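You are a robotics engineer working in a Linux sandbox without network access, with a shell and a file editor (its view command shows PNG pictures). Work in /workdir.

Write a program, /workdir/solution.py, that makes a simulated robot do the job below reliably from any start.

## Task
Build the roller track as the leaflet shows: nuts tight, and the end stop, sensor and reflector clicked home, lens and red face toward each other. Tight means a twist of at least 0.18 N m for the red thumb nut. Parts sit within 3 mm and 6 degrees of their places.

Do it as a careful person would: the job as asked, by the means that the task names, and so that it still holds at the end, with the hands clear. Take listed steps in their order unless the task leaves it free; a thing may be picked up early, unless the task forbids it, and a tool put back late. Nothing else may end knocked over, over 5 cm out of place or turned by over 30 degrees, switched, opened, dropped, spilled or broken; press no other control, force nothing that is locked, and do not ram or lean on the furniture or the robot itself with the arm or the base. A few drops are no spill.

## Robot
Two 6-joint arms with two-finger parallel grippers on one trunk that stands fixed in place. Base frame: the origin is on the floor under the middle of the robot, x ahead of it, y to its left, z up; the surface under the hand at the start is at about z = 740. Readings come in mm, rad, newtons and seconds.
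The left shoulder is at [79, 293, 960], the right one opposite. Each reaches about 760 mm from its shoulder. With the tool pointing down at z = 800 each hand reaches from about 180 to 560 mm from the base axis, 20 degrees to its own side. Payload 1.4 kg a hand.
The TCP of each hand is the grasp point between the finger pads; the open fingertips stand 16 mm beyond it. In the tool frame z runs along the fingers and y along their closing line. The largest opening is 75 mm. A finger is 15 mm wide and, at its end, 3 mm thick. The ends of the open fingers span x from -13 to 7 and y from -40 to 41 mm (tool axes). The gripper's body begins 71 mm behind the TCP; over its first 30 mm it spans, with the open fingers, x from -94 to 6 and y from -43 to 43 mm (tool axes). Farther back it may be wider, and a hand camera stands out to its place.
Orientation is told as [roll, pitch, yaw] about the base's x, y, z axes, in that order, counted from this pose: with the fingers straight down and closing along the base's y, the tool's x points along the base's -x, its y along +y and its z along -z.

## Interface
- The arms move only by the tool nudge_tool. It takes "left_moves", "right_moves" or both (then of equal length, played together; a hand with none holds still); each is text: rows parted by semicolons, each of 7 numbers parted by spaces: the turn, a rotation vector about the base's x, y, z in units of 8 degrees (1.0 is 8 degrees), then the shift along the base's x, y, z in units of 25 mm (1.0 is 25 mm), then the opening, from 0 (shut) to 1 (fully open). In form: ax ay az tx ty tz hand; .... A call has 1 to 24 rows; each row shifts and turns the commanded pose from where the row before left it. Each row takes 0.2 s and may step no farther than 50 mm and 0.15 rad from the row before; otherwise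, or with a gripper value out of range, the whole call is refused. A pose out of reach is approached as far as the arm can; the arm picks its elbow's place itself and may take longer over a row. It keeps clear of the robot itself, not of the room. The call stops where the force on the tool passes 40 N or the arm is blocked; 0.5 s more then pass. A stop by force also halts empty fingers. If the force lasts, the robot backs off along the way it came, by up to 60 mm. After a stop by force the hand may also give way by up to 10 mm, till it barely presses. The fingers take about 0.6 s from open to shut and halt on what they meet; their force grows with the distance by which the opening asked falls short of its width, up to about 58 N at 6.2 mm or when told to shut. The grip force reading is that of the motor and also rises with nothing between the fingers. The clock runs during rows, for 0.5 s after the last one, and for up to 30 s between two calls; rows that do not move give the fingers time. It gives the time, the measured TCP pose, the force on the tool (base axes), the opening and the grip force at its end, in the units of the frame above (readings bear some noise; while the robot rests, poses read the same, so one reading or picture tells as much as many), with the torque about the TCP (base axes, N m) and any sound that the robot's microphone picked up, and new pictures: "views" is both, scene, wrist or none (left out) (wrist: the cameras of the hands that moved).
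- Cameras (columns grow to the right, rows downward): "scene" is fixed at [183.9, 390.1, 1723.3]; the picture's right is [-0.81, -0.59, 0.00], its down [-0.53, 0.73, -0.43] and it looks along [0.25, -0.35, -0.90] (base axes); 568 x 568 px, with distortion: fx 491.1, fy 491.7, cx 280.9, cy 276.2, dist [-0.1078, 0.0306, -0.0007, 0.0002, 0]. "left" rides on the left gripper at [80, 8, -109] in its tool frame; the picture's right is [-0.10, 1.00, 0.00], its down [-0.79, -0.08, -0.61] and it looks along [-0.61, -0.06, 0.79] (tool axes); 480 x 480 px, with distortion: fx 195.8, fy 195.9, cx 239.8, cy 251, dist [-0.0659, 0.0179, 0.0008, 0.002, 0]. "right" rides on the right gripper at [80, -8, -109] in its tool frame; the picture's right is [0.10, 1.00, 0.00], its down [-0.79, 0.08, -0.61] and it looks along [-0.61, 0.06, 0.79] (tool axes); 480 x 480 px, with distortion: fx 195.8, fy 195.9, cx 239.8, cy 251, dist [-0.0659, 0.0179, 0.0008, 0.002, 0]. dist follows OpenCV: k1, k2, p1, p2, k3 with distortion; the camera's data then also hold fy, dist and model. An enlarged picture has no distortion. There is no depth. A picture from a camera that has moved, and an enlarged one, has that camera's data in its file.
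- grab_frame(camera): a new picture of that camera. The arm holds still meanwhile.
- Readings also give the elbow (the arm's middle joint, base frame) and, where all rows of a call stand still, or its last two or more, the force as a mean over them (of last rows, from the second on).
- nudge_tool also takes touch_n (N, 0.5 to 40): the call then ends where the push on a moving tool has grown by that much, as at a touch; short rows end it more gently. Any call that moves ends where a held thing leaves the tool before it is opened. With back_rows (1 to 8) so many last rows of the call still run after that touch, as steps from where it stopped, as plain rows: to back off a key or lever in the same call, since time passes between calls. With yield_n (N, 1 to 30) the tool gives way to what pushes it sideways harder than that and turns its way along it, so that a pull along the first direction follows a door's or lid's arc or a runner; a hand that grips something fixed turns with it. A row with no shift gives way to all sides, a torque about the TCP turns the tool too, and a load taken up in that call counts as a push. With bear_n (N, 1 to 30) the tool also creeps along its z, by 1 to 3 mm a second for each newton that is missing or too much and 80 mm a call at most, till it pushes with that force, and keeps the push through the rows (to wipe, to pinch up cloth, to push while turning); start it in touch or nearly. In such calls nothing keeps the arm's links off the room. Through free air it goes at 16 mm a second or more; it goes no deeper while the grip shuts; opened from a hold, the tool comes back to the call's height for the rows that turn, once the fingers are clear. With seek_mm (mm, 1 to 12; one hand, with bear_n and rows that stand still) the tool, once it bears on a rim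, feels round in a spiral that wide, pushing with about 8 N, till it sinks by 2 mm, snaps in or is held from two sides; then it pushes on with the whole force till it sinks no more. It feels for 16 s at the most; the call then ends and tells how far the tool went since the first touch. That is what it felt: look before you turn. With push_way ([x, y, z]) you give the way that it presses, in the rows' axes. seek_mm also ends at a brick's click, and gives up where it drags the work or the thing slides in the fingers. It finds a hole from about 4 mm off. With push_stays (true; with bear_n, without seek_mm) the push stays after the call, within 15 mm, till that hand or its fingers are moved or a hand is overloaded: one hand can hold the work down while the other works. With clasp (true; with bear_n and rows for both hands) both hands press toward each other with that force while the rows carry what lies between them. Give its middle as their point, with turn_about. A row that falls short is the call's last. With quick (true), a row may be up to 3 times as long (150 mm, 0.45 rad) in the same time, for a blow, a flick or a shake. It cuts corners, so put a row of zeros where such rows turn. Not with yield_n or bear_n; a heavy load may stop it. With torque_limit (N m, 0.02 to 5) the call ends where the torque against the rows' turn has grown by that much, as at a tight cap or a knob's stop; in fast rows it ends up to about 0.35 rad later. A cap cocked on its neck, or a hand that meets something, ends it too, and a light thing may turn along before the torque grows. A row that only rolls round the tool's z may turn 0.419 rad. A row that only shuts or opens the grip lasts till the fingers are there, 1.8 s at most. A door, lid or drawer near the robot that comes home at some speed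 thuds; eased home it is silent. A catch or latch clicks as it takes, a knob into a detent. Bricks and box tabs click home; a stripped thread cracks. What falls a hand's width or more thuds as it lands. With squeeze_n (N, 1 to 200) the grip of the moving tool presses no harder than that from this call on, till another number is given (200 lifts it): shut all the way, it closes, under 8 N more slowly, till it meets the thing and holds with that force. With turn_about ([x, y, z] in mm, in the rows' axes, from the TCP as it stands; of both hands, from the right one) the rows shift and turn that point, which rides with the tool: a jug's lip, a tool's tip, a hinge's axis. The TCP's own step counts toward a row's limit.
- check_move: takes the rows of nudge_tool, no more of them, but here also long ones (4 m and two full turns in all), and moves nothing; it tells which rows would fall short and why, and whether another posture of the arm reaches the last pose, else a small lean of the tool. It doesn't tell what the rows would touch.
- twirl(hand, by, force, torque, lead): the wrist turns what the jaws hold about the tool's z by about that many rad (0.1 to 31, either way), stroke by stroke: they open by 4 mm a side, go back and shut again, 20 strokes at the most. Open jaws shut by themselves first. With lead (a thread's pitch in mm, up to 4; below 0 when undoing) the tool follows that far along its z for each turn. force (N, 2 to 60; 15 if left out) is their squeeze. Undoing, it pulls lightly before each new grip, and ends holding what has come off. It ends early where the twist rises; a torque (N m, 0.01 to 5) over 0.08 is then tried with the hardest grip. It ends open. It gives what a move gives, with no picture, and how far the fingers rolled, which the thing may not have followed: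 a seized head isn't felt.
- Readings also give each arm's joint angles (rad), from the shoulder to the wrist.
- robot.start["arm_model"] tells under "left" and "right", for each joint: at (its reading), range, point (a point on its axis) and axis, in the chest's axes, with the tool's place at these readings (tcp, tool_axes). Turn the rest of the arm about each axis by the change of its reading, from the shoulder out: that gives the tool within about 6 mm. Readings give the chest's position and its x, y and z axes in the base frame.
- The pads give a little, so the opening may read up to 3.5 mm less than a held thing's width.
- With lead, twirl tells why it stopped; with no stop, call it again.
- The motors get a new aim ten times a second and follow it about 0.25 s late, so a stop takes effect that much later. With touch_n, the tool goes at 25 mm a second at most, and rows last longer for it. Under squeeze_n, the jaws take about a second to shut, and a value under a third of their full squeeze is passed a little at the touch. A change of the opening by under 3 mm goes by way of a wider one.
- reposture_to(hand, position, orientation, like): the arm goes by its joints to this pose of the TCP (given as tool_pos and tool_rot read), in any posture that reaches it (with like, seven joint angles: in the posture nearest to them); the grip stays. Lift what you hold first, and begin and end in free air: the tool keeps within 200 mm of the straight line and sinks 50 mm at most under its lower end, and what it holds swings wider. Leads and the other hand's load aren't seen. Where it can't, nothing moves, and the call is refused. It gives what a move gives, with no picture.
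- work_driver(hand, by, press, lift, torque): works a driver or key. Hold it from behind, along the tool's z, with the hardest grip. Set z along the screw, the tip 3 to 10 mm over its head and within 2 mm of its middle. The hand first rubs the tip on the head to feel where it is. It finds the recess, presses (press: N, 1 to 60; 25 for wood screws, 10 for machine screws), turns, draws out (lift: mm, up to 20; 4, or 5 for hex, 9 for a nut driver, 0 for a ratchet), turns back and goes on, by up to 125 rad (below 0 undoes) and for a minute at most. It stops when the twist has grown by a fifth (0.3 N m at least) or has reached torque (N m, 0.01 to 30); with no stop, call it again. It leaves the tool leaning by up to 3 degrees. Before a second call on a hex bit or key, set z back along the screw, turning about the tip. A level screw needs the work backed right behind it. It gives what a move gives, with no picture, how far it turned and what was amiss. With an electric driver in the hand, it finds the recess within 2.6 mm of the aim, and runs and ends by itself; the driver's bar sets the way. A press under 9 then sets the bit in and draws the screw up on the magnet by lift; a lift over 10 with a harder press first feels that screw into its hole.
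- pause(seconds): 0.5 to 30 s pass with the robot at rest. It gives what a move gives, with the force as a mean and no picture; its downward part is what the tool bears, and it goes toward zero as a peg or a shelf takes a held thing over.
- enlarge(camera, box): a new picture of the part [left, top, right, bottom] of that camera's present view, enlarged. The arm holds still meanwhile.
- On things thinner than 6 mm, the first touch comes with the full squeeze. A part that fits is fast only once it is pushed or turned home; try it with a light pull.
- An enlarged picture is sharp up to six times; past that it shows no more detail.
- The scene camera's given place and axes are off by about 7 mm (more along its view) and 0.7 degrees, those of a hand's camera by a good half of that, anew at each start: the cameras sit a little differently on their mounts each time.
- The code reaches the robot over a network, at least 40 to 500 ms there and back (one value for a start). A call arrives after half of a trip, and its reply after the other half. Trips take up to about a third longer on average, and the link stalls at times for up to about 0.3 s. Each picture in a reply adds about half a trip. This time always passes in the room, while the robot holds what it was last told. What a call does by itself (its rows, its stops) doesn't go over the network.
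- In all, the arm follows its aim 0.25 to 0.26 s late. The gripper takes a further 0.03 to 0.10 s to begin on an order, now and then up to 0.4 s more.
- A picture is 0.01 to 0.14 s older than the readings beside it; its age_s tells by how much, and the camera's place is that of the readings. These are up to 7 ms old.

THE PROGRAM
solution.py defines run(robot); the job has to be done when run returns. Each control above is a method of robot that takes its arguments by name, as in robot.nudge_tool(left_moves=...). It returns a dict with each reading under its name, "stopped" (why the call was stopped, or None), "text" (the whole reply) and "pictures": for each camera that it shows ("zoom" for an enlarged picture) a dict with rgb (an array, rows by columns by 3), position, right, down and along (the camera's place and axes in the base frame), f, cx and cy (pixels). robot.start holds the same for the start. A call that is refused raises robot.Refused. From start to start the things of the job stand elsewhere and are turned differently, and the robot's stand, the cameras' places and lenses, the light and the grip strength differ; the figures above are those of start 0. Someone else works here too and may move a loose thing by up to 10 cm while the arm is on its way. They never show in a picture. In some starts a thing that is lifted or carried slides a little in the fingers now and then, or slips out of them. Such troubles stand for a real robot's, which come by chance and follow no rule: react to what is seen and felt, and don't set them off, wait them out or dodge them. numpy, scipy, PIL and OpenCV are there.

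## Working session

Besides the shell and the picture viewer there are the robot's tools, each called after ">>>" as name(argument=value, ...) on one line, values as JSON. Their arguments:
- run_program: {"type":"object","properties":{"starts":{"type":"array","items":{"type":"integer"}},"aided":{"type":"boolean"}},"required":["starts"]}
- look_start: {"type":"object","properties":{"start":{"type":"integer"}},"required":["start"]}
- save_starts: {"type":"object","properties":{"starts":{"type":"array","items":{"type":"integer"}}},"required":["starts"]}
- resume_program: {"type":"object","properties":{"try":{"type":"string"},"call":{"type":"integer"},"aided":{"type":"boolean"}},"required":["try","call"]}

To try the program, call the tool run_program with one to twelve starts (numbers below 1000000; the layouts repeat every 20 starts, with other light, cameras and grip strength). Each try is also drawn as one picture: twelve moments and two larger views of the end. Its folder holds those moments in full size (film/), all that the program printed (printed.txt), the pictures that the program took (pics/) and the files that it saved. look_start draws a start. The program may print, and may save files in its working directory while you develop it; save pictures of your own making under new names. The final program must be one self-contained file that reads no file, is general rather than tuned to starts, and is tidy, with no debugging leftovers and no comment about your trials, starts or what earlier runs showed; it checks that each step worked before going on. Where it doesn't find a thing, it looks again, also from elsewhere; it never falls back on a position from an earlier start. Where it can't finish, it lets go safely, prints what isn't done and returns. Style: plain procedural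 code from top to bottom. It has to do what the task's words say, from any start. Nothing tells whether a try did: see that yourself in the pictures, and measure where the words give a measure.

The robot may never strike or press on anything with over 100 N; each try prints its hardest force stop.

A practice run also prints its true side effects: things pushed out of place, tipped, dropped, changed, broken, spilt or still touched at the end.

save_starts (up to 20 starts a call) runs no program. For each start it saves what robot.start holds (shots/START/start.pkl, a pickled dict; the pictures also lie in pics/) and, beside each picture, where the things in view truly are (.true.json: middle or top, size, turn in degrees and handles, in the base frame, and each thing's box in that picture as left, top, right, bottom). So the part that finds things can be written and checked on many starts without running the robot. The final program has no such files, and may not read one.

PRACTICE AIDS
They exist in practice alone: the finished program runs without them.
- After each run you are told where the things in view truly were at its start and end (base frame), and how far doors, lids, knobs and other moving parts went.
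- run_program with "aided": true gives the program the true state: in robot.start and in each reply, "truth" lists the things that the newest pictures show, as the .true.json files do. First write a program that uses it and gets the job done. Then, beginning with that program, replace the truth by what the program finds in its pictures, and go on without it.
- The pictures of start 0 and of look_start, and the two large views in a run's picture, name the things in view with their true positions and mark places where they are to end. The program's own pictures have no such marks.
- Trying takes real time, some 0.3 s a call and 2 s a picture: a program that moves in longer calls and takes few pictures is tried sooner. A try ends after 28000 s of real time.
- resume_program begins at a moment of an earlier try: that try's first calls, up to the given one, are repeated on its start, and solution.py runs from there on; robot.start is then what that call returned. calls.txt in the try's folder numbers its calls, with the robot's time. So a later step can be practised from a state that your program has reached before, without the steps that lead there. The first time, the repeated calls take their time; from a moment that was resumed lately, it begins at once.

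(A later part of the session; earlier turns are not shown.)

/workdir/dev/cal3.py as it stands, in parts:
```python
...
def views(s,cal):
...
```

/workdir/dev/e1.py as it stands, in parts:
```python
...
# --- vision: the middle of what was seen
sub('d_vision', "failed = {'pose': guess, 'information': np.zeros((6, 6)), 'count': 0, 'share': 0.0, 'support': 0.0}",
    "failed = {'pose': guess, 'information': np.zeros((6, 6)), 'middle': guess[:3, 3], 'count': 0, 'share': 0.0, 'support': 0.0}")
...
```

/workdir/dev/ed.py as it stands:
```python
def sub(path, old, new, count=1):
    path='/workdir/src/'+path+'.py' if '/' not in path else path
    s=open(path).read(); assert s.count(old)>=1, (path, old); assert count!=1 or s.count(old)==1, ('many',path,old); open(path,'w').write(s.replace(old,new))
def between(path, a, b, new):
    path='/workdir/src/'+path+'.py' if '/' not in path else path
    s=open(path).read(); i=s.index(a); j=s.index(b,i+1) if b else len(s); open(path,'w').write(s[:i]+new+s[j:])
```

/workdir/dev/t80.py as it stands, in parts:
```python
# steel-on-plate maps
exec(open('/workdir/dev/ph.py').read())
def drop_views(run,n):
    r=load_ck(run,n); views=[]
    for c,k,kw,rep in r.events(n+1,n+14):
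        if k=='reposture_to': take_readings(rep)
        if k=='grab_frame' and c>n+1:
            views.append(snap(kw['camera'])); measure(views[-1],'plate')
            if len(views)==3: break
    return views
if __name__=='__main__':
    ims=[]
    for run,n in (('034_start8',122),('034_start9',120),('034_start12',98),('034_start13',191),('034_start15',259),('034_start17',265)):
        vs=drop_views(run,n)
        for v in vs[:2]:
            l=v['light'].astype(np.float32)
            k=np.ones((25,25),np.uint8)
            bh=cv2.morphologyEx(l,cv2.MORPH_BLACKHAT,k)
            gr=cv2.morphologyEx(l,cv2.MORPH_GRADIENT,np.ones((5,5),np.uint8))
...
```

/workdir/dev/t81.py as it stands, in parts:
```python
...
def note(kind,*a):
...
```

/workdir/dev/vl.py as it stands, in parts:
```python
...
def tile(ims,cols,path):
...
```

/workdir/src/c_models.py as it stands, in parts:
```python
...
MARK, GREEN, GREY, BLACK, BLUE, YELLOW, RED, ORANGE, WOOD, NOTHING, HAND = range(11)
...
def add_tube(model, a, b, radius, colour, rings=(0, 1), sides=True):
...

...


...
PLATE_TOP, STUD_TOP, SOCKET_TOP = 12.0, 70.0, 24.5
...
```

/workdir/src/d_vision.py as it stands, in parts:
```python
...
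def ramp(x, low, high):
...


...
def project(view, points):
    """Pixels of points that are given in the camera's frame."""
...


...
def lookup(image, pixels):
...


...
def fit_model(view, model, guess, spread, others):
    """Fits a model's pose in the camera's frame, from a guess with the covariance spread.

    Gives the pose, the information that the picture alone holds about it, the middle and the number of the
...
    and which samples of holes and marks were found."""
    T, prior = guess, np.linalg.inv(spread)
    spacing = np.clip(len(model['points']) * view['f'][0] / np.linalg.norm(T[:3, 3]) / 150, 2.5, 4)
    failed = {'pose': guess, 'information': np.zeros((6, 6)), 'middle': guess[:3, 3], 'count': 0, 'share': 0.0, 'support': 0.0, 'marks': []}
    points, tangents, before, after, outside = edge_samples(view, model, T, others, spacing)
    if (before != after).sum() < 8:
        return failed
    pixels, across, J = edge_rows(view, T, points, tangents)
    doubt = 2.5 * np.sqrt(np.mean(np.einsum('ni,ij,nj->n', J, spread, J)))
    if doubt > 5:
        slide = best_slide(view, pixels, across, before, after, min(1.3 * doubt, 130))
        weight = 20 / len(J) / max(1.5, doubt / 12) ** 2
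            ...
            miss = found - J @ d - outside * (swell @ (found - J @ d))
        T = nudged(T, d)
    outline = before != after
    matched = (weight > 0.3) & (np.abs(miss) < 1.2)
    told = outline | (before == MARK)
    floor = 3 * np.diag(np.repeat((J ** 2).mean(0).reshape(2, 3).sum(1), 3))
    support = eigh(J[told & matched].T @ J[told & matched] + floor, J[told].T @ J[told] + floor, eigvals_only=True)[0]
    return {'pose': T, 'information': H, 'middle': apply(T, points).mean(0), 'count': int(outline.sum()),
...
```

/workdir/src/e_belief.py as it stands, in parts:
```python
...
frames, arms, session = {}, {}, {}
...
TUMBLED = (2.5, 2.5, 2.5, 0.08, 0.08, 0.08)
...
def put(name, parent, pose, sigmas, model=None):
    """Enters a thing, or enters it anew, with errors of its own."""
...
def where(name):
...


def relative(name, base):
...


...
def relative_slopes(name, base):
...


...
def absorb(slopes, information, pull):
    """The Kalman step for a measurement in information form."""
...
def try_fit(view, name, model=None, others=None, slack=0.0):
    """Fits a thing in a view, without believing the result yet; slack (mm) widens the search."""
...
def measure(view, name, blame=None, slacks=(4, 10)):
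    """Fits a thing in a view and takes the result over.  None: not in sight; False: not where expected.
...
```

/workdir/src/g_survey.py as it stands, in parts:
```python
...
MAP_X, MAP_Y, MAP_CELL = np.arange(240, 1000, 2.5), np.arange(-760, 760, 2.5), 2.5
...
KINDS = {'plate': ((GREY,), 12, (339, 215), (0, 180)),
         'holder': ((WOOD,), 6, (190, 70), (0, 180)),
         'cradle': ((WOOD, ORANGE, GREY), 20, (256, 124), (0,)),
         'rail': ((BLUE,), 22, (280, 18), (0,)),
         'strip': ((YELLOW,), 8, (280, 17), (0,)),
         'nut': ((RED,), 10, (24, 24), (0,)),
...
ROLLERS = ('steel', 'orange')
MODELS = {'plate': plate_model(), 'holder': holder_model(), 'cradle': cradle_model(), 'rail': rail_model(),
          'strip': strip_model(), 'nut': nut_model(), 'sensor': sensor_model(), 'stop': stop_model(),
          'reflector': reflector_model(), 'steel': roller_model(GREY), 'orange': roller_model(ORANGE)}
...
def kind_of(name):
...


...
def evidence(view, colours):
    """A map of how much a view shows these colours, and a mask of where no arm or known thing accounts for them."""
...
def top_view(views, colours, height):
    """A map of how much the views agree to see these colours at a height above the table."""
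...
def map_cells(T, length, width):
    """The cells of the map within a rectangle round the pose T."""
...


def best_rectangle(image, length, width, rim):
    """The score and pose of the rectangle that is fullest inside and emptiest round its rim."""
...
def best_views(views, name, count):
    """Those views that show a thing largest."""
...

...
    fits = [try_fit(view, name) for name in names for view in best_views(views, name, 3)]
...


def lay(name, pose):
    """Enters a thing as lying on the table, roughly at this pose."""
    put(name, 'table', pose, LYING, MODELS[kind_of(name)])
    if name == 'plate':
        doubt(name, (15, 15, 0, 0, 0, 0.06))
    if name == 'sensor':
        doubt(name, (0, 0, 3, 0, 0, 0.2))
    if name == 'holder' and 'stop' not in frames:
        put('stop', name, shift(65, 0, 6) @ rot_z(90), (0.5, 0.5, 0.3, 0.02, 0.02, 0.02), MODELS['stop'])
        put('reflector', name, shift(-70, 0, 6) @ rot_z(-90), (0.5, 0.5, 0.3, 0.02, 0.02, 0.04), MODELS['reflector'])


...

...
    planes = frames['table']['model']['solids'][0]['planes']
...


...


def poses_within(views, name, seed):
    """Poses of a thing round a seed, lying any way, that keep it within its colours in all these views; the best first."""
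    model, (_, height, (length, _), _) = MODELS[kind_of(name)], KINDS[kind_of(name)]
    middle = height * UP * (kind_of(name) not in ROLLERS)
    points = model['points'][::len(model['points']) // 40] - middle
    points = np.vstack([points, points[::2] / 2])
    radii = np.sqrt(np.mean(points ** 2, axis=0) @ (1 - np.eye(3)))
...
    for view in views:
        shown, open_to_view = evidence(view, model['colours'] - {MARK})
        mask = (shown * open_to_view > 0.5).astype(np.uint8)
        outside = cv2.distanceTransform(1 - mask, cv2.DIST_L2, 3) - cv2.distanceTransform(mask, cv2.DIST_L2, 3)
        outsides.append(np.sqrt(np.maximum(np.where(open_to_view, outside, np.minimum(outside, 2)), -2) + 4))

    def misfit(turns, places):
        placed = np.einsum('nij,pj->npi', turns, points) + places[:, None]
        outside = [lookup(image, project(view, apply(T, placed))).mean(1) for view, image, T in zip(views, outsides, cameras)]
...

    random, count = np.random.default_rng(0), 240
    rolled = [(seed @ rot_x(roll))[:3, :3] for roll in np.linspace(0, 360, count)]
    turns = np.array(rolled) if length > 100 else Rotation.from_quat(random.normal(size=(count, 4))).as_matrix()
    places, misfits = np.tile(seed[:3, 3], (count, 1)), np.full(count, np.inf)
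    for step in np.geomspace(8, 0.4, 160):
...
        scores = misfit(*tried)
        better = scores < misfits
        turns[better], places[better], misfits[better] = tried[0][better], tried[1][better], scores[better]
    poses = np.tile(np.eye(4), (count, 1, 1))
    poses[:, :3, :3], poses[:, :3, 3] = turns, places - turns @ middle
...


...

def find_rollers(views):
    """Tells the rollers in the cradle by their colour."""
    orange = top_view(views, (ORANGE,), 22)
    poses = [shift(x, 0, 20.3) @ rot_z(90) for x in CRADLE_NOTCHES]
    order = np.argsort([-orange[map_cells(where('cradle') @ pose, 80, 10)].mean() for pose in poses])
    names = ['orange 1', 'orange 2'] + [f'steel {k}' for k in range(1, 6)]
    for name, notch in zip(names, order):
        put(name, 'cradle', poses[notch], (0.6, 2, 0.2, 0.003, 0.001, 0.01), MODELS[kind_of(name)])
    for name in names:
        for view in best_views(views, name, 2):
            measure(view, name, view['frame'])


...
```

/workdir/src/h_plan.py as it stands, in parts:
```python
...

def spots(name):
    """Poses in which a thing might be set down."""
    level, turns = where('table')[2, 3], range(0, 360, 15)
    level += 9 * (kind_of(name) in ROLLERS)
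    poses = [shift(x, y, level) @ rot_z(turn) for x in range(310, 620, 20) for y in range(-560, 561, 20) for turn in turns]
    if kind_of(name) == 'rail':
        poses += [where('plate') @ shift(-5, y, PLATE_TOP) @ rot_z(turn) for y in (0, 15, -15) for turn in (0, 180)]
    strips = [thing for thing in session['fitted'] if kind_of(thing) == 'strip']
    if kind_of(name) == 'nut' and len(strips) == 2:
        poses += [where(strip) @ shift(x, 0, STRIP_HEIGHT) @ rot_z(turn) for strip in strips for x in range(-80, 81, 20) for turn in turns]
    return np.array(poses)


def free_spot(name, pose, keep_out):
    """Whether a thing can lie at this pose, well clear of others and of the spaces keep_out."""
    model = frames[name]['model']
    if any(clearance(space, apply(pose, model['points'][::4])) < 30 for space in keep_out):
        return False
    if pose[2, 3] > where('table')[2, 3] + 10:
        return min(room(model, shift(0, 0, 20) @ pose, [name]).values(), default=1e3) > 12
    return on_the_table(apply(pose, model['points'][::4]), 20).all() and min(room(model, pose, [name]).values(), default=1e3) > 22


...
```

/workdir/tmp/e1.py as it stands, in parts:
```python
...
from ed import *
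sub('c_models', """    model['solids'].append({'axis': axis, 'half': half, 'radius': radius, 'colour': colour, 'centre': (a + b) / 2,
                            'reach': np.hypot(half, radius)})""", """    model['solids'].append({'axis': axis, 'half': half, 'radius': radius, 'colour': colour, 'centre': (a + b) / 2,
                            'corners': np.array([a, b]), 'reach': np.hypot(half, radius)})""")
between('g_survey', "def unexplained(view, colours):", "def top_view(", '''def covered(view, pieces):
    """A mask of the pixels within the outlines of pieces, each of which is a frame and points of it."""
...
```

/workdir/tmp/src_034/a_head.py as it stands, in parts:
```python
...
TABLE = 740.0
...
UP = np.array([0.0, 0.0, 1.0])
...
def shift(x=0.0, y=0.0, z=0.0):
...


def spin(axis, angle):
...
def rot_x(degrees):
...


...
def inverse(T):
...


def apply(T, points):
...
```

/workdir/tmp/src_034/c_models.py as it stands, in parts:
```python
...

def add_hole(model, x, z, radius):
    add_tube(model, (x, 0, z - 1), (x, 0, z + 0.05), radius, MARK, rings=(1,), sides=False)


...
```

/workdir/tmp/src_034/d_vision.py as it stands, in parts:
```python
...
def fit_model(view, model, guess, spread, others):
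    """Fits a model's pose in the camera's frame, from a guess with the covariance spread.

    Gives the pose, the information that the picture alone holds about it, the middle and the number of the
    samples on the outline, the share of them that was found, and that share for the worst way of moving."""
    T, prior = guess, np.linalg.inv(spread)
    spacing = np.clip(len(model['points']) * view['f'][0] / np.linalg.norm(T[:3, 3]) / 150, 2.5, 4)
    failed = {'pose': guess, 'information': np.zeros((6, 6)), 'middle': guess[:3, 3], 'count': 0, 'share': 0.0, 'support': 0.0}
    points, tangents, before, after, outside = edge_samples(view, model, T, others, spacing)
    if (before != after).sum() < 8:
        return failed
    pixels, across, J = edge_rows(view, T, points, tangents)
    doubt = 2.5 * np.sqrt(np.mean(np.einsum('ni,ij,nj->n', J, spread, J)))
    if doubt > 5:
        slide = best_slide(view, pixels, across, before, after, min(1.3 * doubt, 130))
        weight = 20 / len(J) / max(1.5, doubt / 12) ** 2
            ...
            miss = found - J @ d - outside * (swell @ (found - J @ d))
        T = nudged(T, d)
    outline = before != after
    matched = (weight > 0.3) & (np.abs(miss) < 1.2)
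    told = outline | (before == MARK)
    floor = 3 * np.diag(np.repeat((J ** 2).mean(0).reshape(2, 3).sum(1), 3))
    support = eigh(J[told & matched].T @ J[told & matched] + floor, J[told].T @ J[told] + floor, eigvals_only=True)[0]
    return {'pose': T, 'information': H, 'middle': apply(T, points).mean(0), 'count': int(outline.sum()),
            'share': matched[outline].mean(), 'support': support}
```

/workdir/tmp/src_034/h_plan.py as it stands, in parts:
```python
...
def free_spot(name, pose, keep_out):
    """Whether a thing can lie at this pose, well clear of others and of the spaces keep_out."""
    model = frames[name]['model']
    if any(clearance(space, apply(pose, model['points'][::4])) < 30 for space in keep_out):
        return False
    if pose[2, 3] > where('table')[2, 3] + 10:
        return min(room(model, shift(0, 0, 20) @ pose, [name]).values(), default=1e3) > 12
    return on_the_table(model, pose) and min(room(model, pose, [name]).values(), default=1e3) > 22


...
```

```bash
cd /workdir && cat > tmp/e2.py <<'E'
import sys; sys.path.insert(0,'dev')
from ed import *
sub('c_models', """def add_hole(model, x, z, radius):
    add_tube(model, (x, 0, z - 1), (x, 0, z + 0.05), radius, MARK, rings=(1,), sides=False)
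""", """def add_hole(model, x, height, radius):
    for a, b in ((height - 1, height + 0.05), (1, -0.05)):
        add_tube(model, (x, 0, a), (x, 0, b), radius, MARK, rings=(1,), sides=False)
""")
sub('d_vision', "'count': 0, 'share': 0.0, 'support': 0.0}", "'count': 0, 'share': 0.0, 'support': 0.0, 'marks': []}")
sub('d_vision', "'share': matched[outline].mean(), 'support': support}", "'share': matched[outline].mean(), 'support': support, 'marks': matched[before == MARK]}")
sub('d_vision', """    samples on the outline, the share of them that was found, and that share for the worst way of moving.\"\"\"""", """    samples on the outline, the share of them that was found, that share for the worst way of moving,
    and which samples of holes and marks were found.\"\"\"""")
between('g_survey', "def agreement(", "def lay(", '''def agreement(views, names, marks=0.0):
    """How much of the things' outlines their best views confirm; holes and marks count by the weight marks."""
    fits = [try_fit(view, name) for name in names for view in best_views(views, name, 3)]
    found = np.array([mark for fit in fits for mark in fit['marks']])
    share = sum(fit['share'] * fit['count'] for fit in fits) / (5 + sum(fit['count'] for fit in fits))
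    return share + marks * (found - 0.5).sum() / (len(found) + 5)


''')
between('g_survey', "def poses_within(", "def find_rollers(", '''def float_of(points):
    """How high the lowest of these points (or of each set of them) in the table's frame is above table or plate."""
    on_plate = np.all(np.abs(apply(relative('table', 'plate'), points)[..., :2]) < (165, 103), axis=-1)
    return (points[..., 2] - PLATE_TOP * on_plate).min(-1)


def poses_within(views, name, seed):
    """Poses of a thing round a seed, lying any way, that keep it within its colours in all these views; the best first."""
    model, (_, height, (length, _), _) = MODELS[kind_of(name)], KINDS[kind_of(name)]
    middle = height * UP * (kind_of(name) not in ROLLERS)
    points = model['points'][::len(model['points']) // 40] - middle
    points = np.vstack([points, points[::2] / 2])
    radii = np.sqrt(np.mean(points ** 2, axis=0) @ (1 - np.eye(3)))
    cameras, outsides = [relative('table', view['frame']) for view in views], []
    for view in views:
        shown, open_to_view = evidence(view, model['colours'] - {MARK})
        mask = (shown * open_to_view > 0.5).astype(np.uint8)
        outside = cv2.distanceTransform(1 - mask, cv2.DIST_L2, 3) - cv2.distanceTransform(mask, cv2.DIST_L2, 3)
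        outsides.append(np.sqrt(np.maximum(np.where(open_to_view, outside, np.minimum(outside, 2)), -2) + 4))

    def misfit(turns, places):
        placed = np.einsum('nij,pj->npi', turns, points) + places[:, None]
        outside = [lookup(image, project(view, apply(T, placed))).mean(1) for view, image, T in zip(views, outsides, cameras)]
        lowest = float_of(placed)
        return np.mean(outside, axis=0) + 0.05 * np.maximum(-lowest, 0) + 0.003 * lowest - np.abs(turns[:, 2]).max(1) ** 2

    random, count = np.random.default_rng(0), 240
    rolled = [(seed @ rot_x(roll))[:3, :3] for roll in np.linspace(0, 360, count)]
    turns = np.array(rolled) if length > 100 else Rotation.from_quat(random.normal(size=(count, 4))).as_matrix()
    places, misfits = np.tile(seed[:3, 3], (count, 1)), np.full(count, np.inf)
    for step in np.geomspace(8, 0.4, 160):
        twists = random.normal(0, np.minimum(step / radii, 0.15), (count, 3))
        tried = turns @ Rotation.from_rotvec(twists).as_matrix(), random.normal(places, step)
        scores = misfit(*tried)
        better = scores < misfits
        turns[better], places[better], misfits[better] = tried[0][better], tried[1][better], scores[better]
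    poses = np.tile(np.eye(4), (count, 1, 1))
    poses[:, :3, :3], poses[:, :3, 3] = turns, places - turns @ middle
    return [most_upright(name, pose) for pose in poses[np.argsort(misfits)]]


def most_upright(name, pose):
    """Of the poses in which a thing looks the same, the one that is nearest to upright."""
    if kind_of(name) in ROLLERS:
        return pose @ spin(0, np.arctan2(-pose[2, 1], pose[2, 2]))
    if kind_of(name) == 'nut':
        return pose @ spin(2, np.arctan2(pose[2, 1], pose[2, 0]) - np.pi / 2)
    if kind_of(name) in ('strip', 'stop') and pose[2, 2] < 0:
        return pose @ shift(0, 0, MODELS[kind_of(name)]['solids'][0]['corners'][:, 2].max()) @ rot_x(180)
    return pose


def supposing(name, pose, views):
    """How likely a thing lies near this pose, and the pose that the views give it then; the belief stays as it was."""
    model = MODELS[kind_of(name)]
    put(name, 'table', pose, TUMBLED, model)
    kept = [(entry, dict(entry)) for entry in (*frames.values(), *arms.values(), session)]
    session['cov'] = session['cov'].copy()
    for view in views:
        fit = try_fit(view, name)
        absorb(relative_slopes(name, view['frame']), fit['information'], fit['pull'])
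    score, pose = agreement(views, [name], 0.25), frames[name]['pose']
    for entry, before in kept:
        entry.update(before)
    frames[name]['model'] = None
    lowest = float_of(apply(pose, model['points']))
    return score - 0.2 * ramp(lowest, -1.5, -6) - 0.08 * ramp(lowest, 1.5, 5) + 0.06 * ramp(pose[2, 2], 0.9, 1), pose


def find_tumbled(name, views, near=None):
    """Looks for a part that may lie any way up and on top of other things, and measures it in the views."""
    colours, _, (length, width), _ = KINDS[kind_of(name)]
    frames[name]['model'], guesses = None, [(0.5, None, None)]
    area = on_the_table(np.stack(np.meshgrid(MAP_X, MAP_Y, [TABLE], indexing='ij'), -1)[:, :, 0], 0)
    if near is not None:
        area &= map_cells(near, length + 300, length + 300)
    images = {height: top_view(views, colours, height) for height in (8, 20, 32, 46, 62, 80)}
    for _ in range(3):
        seeds = [(*best_rectangle(image * area, length, width, 8 + width / 6), height) for height, image in images.items()]
        fullness, seed, height = max(seeds, key=lambda seed: seed[0])
        if fullness < 0.15 or max(guess[0] for guess in guesses) > 0.8:
            break
        area &= ~map_cells(seed, length + 20, width + 20)
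        put(name, 'table', seed, TUMBLED, MODELS[kind_of(name)])
        best, tried = best_views(views, name, 4), []
        frames[name]['model'] = None
        for pose in poses_within(best, name, shift(0, 0, height) @ seed) if len(best) > 1 else ():
            if len(tried) < 7 and all(pose[2, :3] @ T[2, :3] < 0.9 for T in tried):
                tried.append(pose)
                guesses.append((*supposing(name, pose, best), best))
                note('guess', name, fullness, height, pose[:3, 3], pose[2, :3], guesses[-1][0], guesses[-1][1][:3, 3], guesses[-1][1][2, :3])
        if tried and kind_of(name) == 'steel':    # among grey things its edges tell little
            guesses.append((0.2 + 0.6 * fullness, tried[0], []))
    _, pose, best = max(guesses, key=lambda guess: guess[0])
    if pose is not None:
        put(name, 'table', most_upright(name, pose), TUMBLED, MODELS[kind_of(name)])
        for view in best:
            measure(view, name, view['frame'])
    return pose is not None


''')
between('h_plan', "def on_the_table(", "def spots(", "")
sub('h_plan', "on_the_table(model, pose) and", "on_the_table(apply(pose, model['points'][::4]), 20).all() and")
sub('g_survey', "def float_of(", '''def on_the_table(points, margin):
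    """Which of these points are over the table, and so far from its edges."""
    planes = frames['table']['model']['solids'][0]['planes']
    sides = planes[np.abs(planes[:, 2]) < 0.5]
    return (apply(inverse(where('table')), points) @ sides[:, :3].T + sides[:, 3]).max(-1) < -margin


def float_of(''')
E
python tmp/e2.py; rm -f tmp/known_*.pkl; export OMP_NUM_THREADS=1 OPENBLAS_NUM_THREADS=1; (V=1 python dev/t81.py tmp/a.png 0 1 8 9 > tmp/a.txt 2>&1 & V=1 python dev/t81.py tmp/b.png 12 13 15 17 > tmp/b.txt 2>&1; wait); cat tmp/a.txt tmp/b.txt | grep -v '^  '
```

```text
0 rail 1 63 True 0.98 at [440. -47.  13.] up [-0.    0.01  1.  ] moved 6 9.5s
0 steel 2 88 True 0.60 at [459. 130.  11.] up [-0.04 -0.    1.  ] moved 4 13.0s
0 nut 2 119 True 0.73 at [ 304. -304.    0.] up [-0.03  0.05  1.  ] moved 3 1.1s
0 orange 1 143 True 0.88 at [447. 218.  22.] up [0. 0. 1.] moved 2 7.0s
0 reflector 164 True 0.85 at [ 448. -293.    8.] up [ 0.94 -0.32  0.07] moved 11 3.6s
0 steel 1 186 True 0.57 at [453. 254.  15.] up [-0.11  0.    0.99] moved 3 11.4s
0 strip 1 210 True 0.88 at [ 566. -453.    0.] up [-0.   -0.02  1.  ] moved 3 7.2s
1 rail 1 93 True 0.81 at [510.  68. 104.] up [ 0.   -0.01 -1.  ] moved 4 7.4s
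1 steel 2 113 True 0.00 at [269. 347.  67.] up [ 1.   -0.    0.02] moved 125 12.0s
1 strip 1 139 True 0.96 at [ 572. -299.    3.] up [ 0.02 -0.01  1.  ] moved 15 7.4s
1 nut 3 161 True 0.86 at [ 346. -218.    1.] up [0.02 0.1  0.99] moved 1 1.2s
1 stop 185 True 0.86 at [ 432. -397.    7.] up [-0.03 -0.96  0.29] moved 57 6.4s
1 sensor 206 True 0.66 at [353. -83.  12.] up [-0.05 -0.01  1.  ] moved 2 5.5s
1 reflector 228 True 0.76 at [ 486. -215.    6.] up [0.04 0.01 1.  ] moved 2 7.9s
1 nut 2 249 True 0.81 at [ 325. -329.    1.] up [-0.02  0.12  0.99] moved 1 1.2s
1 steel 4 272 True 0.00 at [214. 248.  34.] up [-0.02  0.    1.  ] moved 222 11.9s
1 rail 2 294 True 0.91 at [691. 354.   1.] up [0. 0. 1.] moved 1 8.8s
8 rail 2 99 True 0.93 at [523. 206.  27.] up [ 0.13 -0.99 -0.  ] moved 10 8.8s
8 steel 2 122 True 0.31 at [521. 104.  49.] up [0.51 0.   0.86] moved 92 13.3s
8 strip 1 149 True 0.97 at [ 577. -309.    1.] up [-0.01 -0.07  1.  ] moved 28 8.5s
8 stop 173 False 0.00 at [ 431. -470.   20.] up [0.03 1.   0.07] moved 60 7.1s
8 sensor 192 True 0.85 at [ 346. -176.   13.] up [-0.01  0.01  1.  ] moved 2 1.7s
8 reflector 214 True 0.75 at [ 395. -314.   20.] up [-0.98 -0.02 -0.18] moved 26 7.3s
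8 nut 1 238 True 0.94 at [ 466. -104.   28.] up [-0.    0.01 -1.  ] moved 122 0.8s
8 steel 1 270 True 0.00 at [278. 328.  67.] up [ 1.   -0.    0.01] moved 120 10.9s
8 rail 1 290 True 0.95 at [729. 330.   0.] up [-0.  0.  1.] moved 11 8.0s
9 rail 1 99 True 0.92 at [602. 301.  -0.] up [-0.   -0.04  1.  ] moved 2 7.2s
9 steel 2 120 True 0.00 at [280. 223.  67.] up [ 1.   -0.    0.01] moved 238 10.5s
9 orange 1 156 True 0.78 at [450. 273.  22.] up [-0.01  0.06  1.  ] moved 1 12.1s
9 stop 177 True 0.84 at [ 539. -330.   17.] up [ 0.08 -1.   -0.03] moved 7 5.7s
9 sensor 196 True 0.84 at [ 384. -156.    0.] up [-0.01  0.01  1.  ] moved 1 1.5s
9 reflector 217 True 0.80 at [ 495. -153.    6.] up [ 1.    0.09 -0.03] moved 6 7.3s
9 steel 4 242 True 0.19 at [283.  80.  67.] up [-1.    0.    0.04] moved 164 11.0s
9 rail 2 264 False 0.00 at [ 600. -112.   36.] up [-0.   -0.89  0.46] moved 299 13.1s
12 steel 2 98 True 0.00 at [ 198. -191.   10.] up [-0.03 -0.    1.  ] moved 253 13.7s
12 strip 1 121 True 0.91 at [502. -64.  12.] up [ 0.01 -0.    1.  ] moved 2 7.9s
12 nut 2 147 True 0.81 at [ 348. -262.   -0.] up [-0.06  0.    1.  ] moved 2 1.0s
12 orange 1 168 True 0.87 at [424. 199.  25.] up [0.21 0.03 0.98] moved 3 6.7s
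12 stop 188 True 0.85 at [ 451. -204.    1.] up [0. 0. 1.] moved 1 3.3s
12 sensor 208 True 0.76 at [ 318. -220.   -0.] up [ 0.04 -0.01  1.  ] moved 2 3.7s
12 nut 1 236 True 0.93 at [ 475. -136.   28.] up [ 0.01  0.01 -1.  ] moved 58 1.9s
12 steel 1 260 True 0.63 at [416. 158.  10.] up [-0.02  0.    1.  ] moved 50 10.5s
12 rail 1 282 True 0.95 at [548. 233.   0.] up [-0.    0.01  1.  ] moved 3 7.3s
13 rail 1 79 True 0.94 at [615. 379.   1.] up [ 0.   -0.02  1.  ] moved 1 7.8s
13 strip 1 101 True 0.86 at [519. -53.  25.] up [-0.07 -0.99  0.11] moved 3 7.5s
13 nut 1 122 True 0.76 at [ 366. -181.    0.] up [0.01 0.06 1.  ] moved 1 1.0s
13 stop 141 True 0.90 at [ 429. -324.    5.] up [-0.01 -0.    1.  ] moved 6 5.8s
13 nut 2 162 True 0.79 at [ 483. -177.   -0.] up [0.02 0.05 1.  ] moved 2 1.1s
13 steel 2 191 True 0.00 at [497. -43.  21.] up [-0.  0.  1.] moved 173 12.0s
13 rail 2 213 True 0.94 at [722. 425.   1.] up [-0.   -0.01  1.  ] moved 2 8.7s
15 strip 1 103 True 0.90 at [ 634. -291.    1.] up [ 0.   -0.05  1.  ] moved 35 8.6s
15 nut 1 124 True 0.94 at [485.  -6.  12.] up [0.   0.03 1.  ] moved 2 1.3s
15 orange 1 150 True 0.84 at [456.  83.  21.] up [-0.01  0.01  1.  ] moved 8 8.1s
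15 stop 172 True 0.79 at [ 445. -416.    6.] up [-0.   -0.01  1.  ] moved 0 6.7s
15 sensor 191 True 0.75 at [ 352. -298.    1.] up [-0.05 -0.    1.  ] moved 4 5.1s
15 reflector 215 True 0.97 at [ 483. -226.   18.] up [ 0.   -0.99  0.12] moved 6 7.5s
15 nut 3 235 True 0.83 at [ 305. -493.   17.] up [-0.01  0.15 -0.99] moved 90 1.2s
15 steel 2 259 True 0.00 at [273. 192.  67.] up [1.   0.   0.01] moved 236 13.0s
15 rail 2 281 True 0.92 at [563.  71.   8.] up [-0.    1.   -0.01] moved 36 8.1s
17 rail 2 105 True 0.91 at [627. 188.  -0.] up [-0.   -0.01  1.  ] moved 2 7.9s
17 steel 2 125 True 0.00 at [218. 274.   9.] up [ 0. -0.  1.] moved 241 10.9s
17 strip 1 152 True 0.97 at [ 574. -239.   11.] up [0.06 0.   1.  ] moved 3 7.2s
17 orange 1 174 True 0.89 at [450. 200.  23.] up [-0.    0.06  1.  ] moved 2 6.9s
17 stop 195 True 0.86 at [ 499. -465.    8.] up [-0.02 -0.36  0.93] moved 2 5.3s
17 sensor 218 True 0.82 at [ 300. -292.   12.] up [ 0.04  1.   -0.02] moved 27 1.4s
17 reflector 242 True 0.80 at [ 487. -269.    0.] up [ 0.01 -0.    1.  ] moved 1 3.6s
17 steel 4 265 True 0.57 at [435. 167.  25.] up [ 0.1  -0.    0.99] moved 114 10.7s
```

```bash
cd /workdir && cat tmp/a.txt tmp/b.txt | awk '/^  /{b=b"\n"$0; next} {if ($2=="steel" || $0 ~ /^8 stop|^1 rail 1/) print b"\n"$0; b=""}' | grep -v '^$' | cut -c1-170 | awk '!/^  / || !s[$1$2 NR%1]++ || /zzz/' | head -90
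```

```text
     0.85 8 [460.33 130.02  11.2 ] [-0.04  0.    1.  ] 0.76 [458.88 130.37  11.41] [-0.03  0.01  1.  ]
     0.69 20 [251.92 120.01  66.92] [0.99 0.   0.1 ] 0.0 [251.92 120.01  66.92] [0.99 0.   0.1 ]
0 steel 2 88 True 0.60 at [459. 130.  11.] up [-0.04 -0.    1.  ] moved 4 13.0s
     0.76 32 [452.9  253.61  15.34] [-0.11  0.    0.99] 0.51 [452.33 254.43  17.88] [-0.    0.02  1.  ]
     0.75 20 [245.5  323.55   9.45] [ 0.01 -0.    1.  ] 0.06 [245.5  323.55   9.45] [ 0.01 -0.    1.  ]
     0.64 80 [242.32 126.49  22.3 ] [-0.08 -0.    1.  ] 0.11 [243.4  126.02  19.76] [-0.2  -0.02  0.98]
0 steel 1 186 True 0.57 at [453. 254.  15.] up [-0.11  0.    0.99] moved 3 11.4s
     0.7 80 [516.88  54.89  57.41] [ 0.06 -0.16  0.99] 0.36 [512.59  61.43  63.96] [ 0.15 -0.13  0.98]
1 rail 1 93 True 0.81 at [510.  68. 104.] up [ 0.   -0.01 -1.  ] moved 4 7.4s
     0.74 62 [268.58 347.32  67.26] [ 1.   -0.    0.02] 0.0 [268.58 347.32  67.26] [ 1.   -0.    0.02]
     0.69 80 [254.97 178.6   67.06] [1.   0.   0.02] 0.0 [254.97 178.6   67.06] [1.   0.   0.02]
     0.66 20 [387.55 305.72  21.7 ] [-0.03  0.    1.  ] 0.63 [386.96 307.87  20.35] [ 0.01 -0.04  1.  ]
1 steel 2 113 True 0.00 at [269. 347.  67.] up [ 1.   -0.    0.02] moved 125 12.0s
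     0.81 32 [214.34 248.46  33.78] [-0.02  0.    1.  ] -0.02 [214.34 248.46  33.78] [-0.02  0.    1.  ]
     0.65 80 [255.29 236.44  67.01] [ 1.   -0.    0.01] 0.0 [255.29 236.44  67.01] [ 1.   -0.    0.01]
1 steel 4 272 True 0.00 at [214. 248.  34.] up [-0.02  0.    1.  ] moved 222 11.9s
     0.63 62 [520.88 104.22  48.96] [0.51 0.   0.86] 0.23 [517.72 104.55  47.19] [0.5  0.01 0.87]
     0.53 20 [425.74 106.31  21.  ] [-0. -0.  1.] 0.06 [425.74 106.31  21.  ] [-0. -0.  1.]
     0.52 32 [264.88 245.52  67.12] [1.   0.   0.01] 0.0 [264.88 245.52  67.12] [1.   0.   0.01]
8 steel 2 122 True 0.31 at [521. 104.  49.] up [0.51 0.   0.86] moved 92 13.3s
     0.49 62 [ 407.13 -434.82    1.28] [0.04 0.05 1.  ] 0.39 [ 408.34 -440.72    3.31] [0.1  0.2  0.97]
     0.68 20 [ 407.01 -435.71    0.76] [0.02 0.04 1.  ] 0.41 [ 408.7  -440.6     2.76] [0.1  0.2  0.97]
     0.33 46 [ 406.71 -435.06    0.82] [0.02 0.04 1.  ] 0.44 [ 408.82 -440.36    2.32] [0.1  0.2  0.97]
8 stop 173 False 0.00 at [ 431. -470.   20.] up [0.03 1.   0.07] moved 60 7.1s
     0.74 80 [277.59 328.41  67.03] [1.   0.   0.01] 0.0 [277.59 328.41  67.03] [1.   0.   0.01]
     0.72 80 [268.62 141.25  67.05] [1.   0.   0.02] 0.0 [268.62 141.25  67.05] [1.   0.   0.02]
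     0.71 62 [316.54 302.81  26.62] [ 0.05 -0.    1.  ] 0.21 [315.41 304.94  26.2 ] [ 0.05 -0.01  1.  ]
8 steel 1 270 True 0.00 at [278. 328.  67.] up [ 1.   -0.    0.01] moved 120 10.9s
     0.66 62 [280.11 223.01  67.03] [1.   0.   0.01] 0.0 [280.11 223.01  67.03] [1.   0.   0.01]
     0.61 62 [289.8   91.53  67.05] [ 1.   -0.    0.01] 0.0 [289.8   91.53  67.05] [ 1.   -0.    0.01]
     0.51 20 [455.19  64.5   21.33] [-0.01  0.    1.  ] 0.06 [455.19  64.5   21.33] [-0.01  0.    1.  ]
9 steel 2 120 True 0.00 at [280. 223.  67.] up [ 1.   -0.    0.01] moved 238 10.5s
     0.61 80 [314.36 208.45  67.16] [-1.    0.    0.04] 0.0 [314.36 208.45  67.16] [-1.    0.    0.04]
     0.6 32 [ 443.3  -120.36   18.81] [-0.04  0.    1.  ] 0.06 [ 443.3  -120.36   18.81] [-0.04  0.    1.  ]
9 steel 4 242 True 0.19 at [283.  80.  67.] up [-1.    0.    0.04] moved 164 11.0s
     0.69 46 [ 197.94 -190.85   10.35] [-0.03 -0.    1.  ] 0.06 [ 197.94 -190.85   10.35] [-0.03 -0.    1.  ]
     0.53 80 [269.02   7.38  39.06] [-0.1  -0.    0.99] -0.02 [269.02   7.38  39.06] [-0.1  -0.    0.99]
     0.49 46 [239.92 -88.02  10.7 ] [ 0.02 -0.    1.  ] 0.06 [239.92 -88.02  10.7 ] [ 0.02 -0.    1.  ]
12 steel 2 98 True 0.00 at [ 198. -191.   10.] up [-0.03 -0.    1.  ] moved 253 13.7s
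     0.84 8 [416.1  158.12  10.02] [-0.02  0.    1.  ] 0.59 [415.86 157.76  10.7 ] [-0.04  0.01  1.  ]
     0.82 32 [270.04 168.45  67.06] [-1. -0.  0.] 0.0 [270.04 168.45  67.06] [-1. -0.  0.]
12 steel 1 260 True 0.63 at [416. 158.  10.] up [-0.02  0.    1.  ] moved 50 10.5s
     0.7 8 [497.09 -43.27  21.01] [-0.  0.  1.] 0.06 [497.09 -43.27  21.01] [-0.  0.  1.]
     0.65 62 [233.56 221.89   9.08] [0. 0. 1.] 0.06 [233.56 221.89   9.08] [0. 0. 1.]
     0.52 62 [243.18 263.41   9.98] [-0.02 -0.    1.  ] 0.06 [243.18 263.41   9.98] [-0.02 -0.    1.  ]
13 steel 2 191 True 0.00 at [497. -43.  21.] up [-0.  0.  1.] moved 173 12.0s
     0.64 62 [273.44 192.13  67.03] [ 1.   -0.    0.01] 0.0 [273.44 192.13  67.03] [ 1.   -0.    0.01]
     0.51 46 [438.51  25.24  21.09] [-0.  0.  1.] 0.06 [438.51  25.24  21.09] [-0.  0.  1.]
15 steel 2 259 True 0.00 at [273. 192.  67.] up [1.   0.   0.01] moved 236 13.0s
     0.77 20 [218.29 274.06   8.97] [0. 0. 1.] 0.06 [218.29 274.06   8.97] [0. 0. 1.]
     0.76 20 [436.61 166.19  15.61] [0.11 0.   0.99] 0.54 [436.99 167.54  19.5 ] [ 0.07 -0.02  1.  ]
17 steel 2 125 True 0.00 at [218. 274.   9.] up [ 0. -0.  1.] moved 241 10.9s
     0.77 32 [434.8  167.5   25.17] [ 0.1  -0.    0.99] 0.51 [437.66 168.46  20.8 ] [0.02 0.03 1.  ]
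     0.54 80 [706.82  61.37  45.67] [0.33 0.   0.94] 0.06 [705.35  62.68  46.42] [0.32 0.02 0.95]
17 steel 4 265 True 0.57 at [435. 167.  25.] up [ 0.1  -0.    0.99] moved 114 10.7s
```

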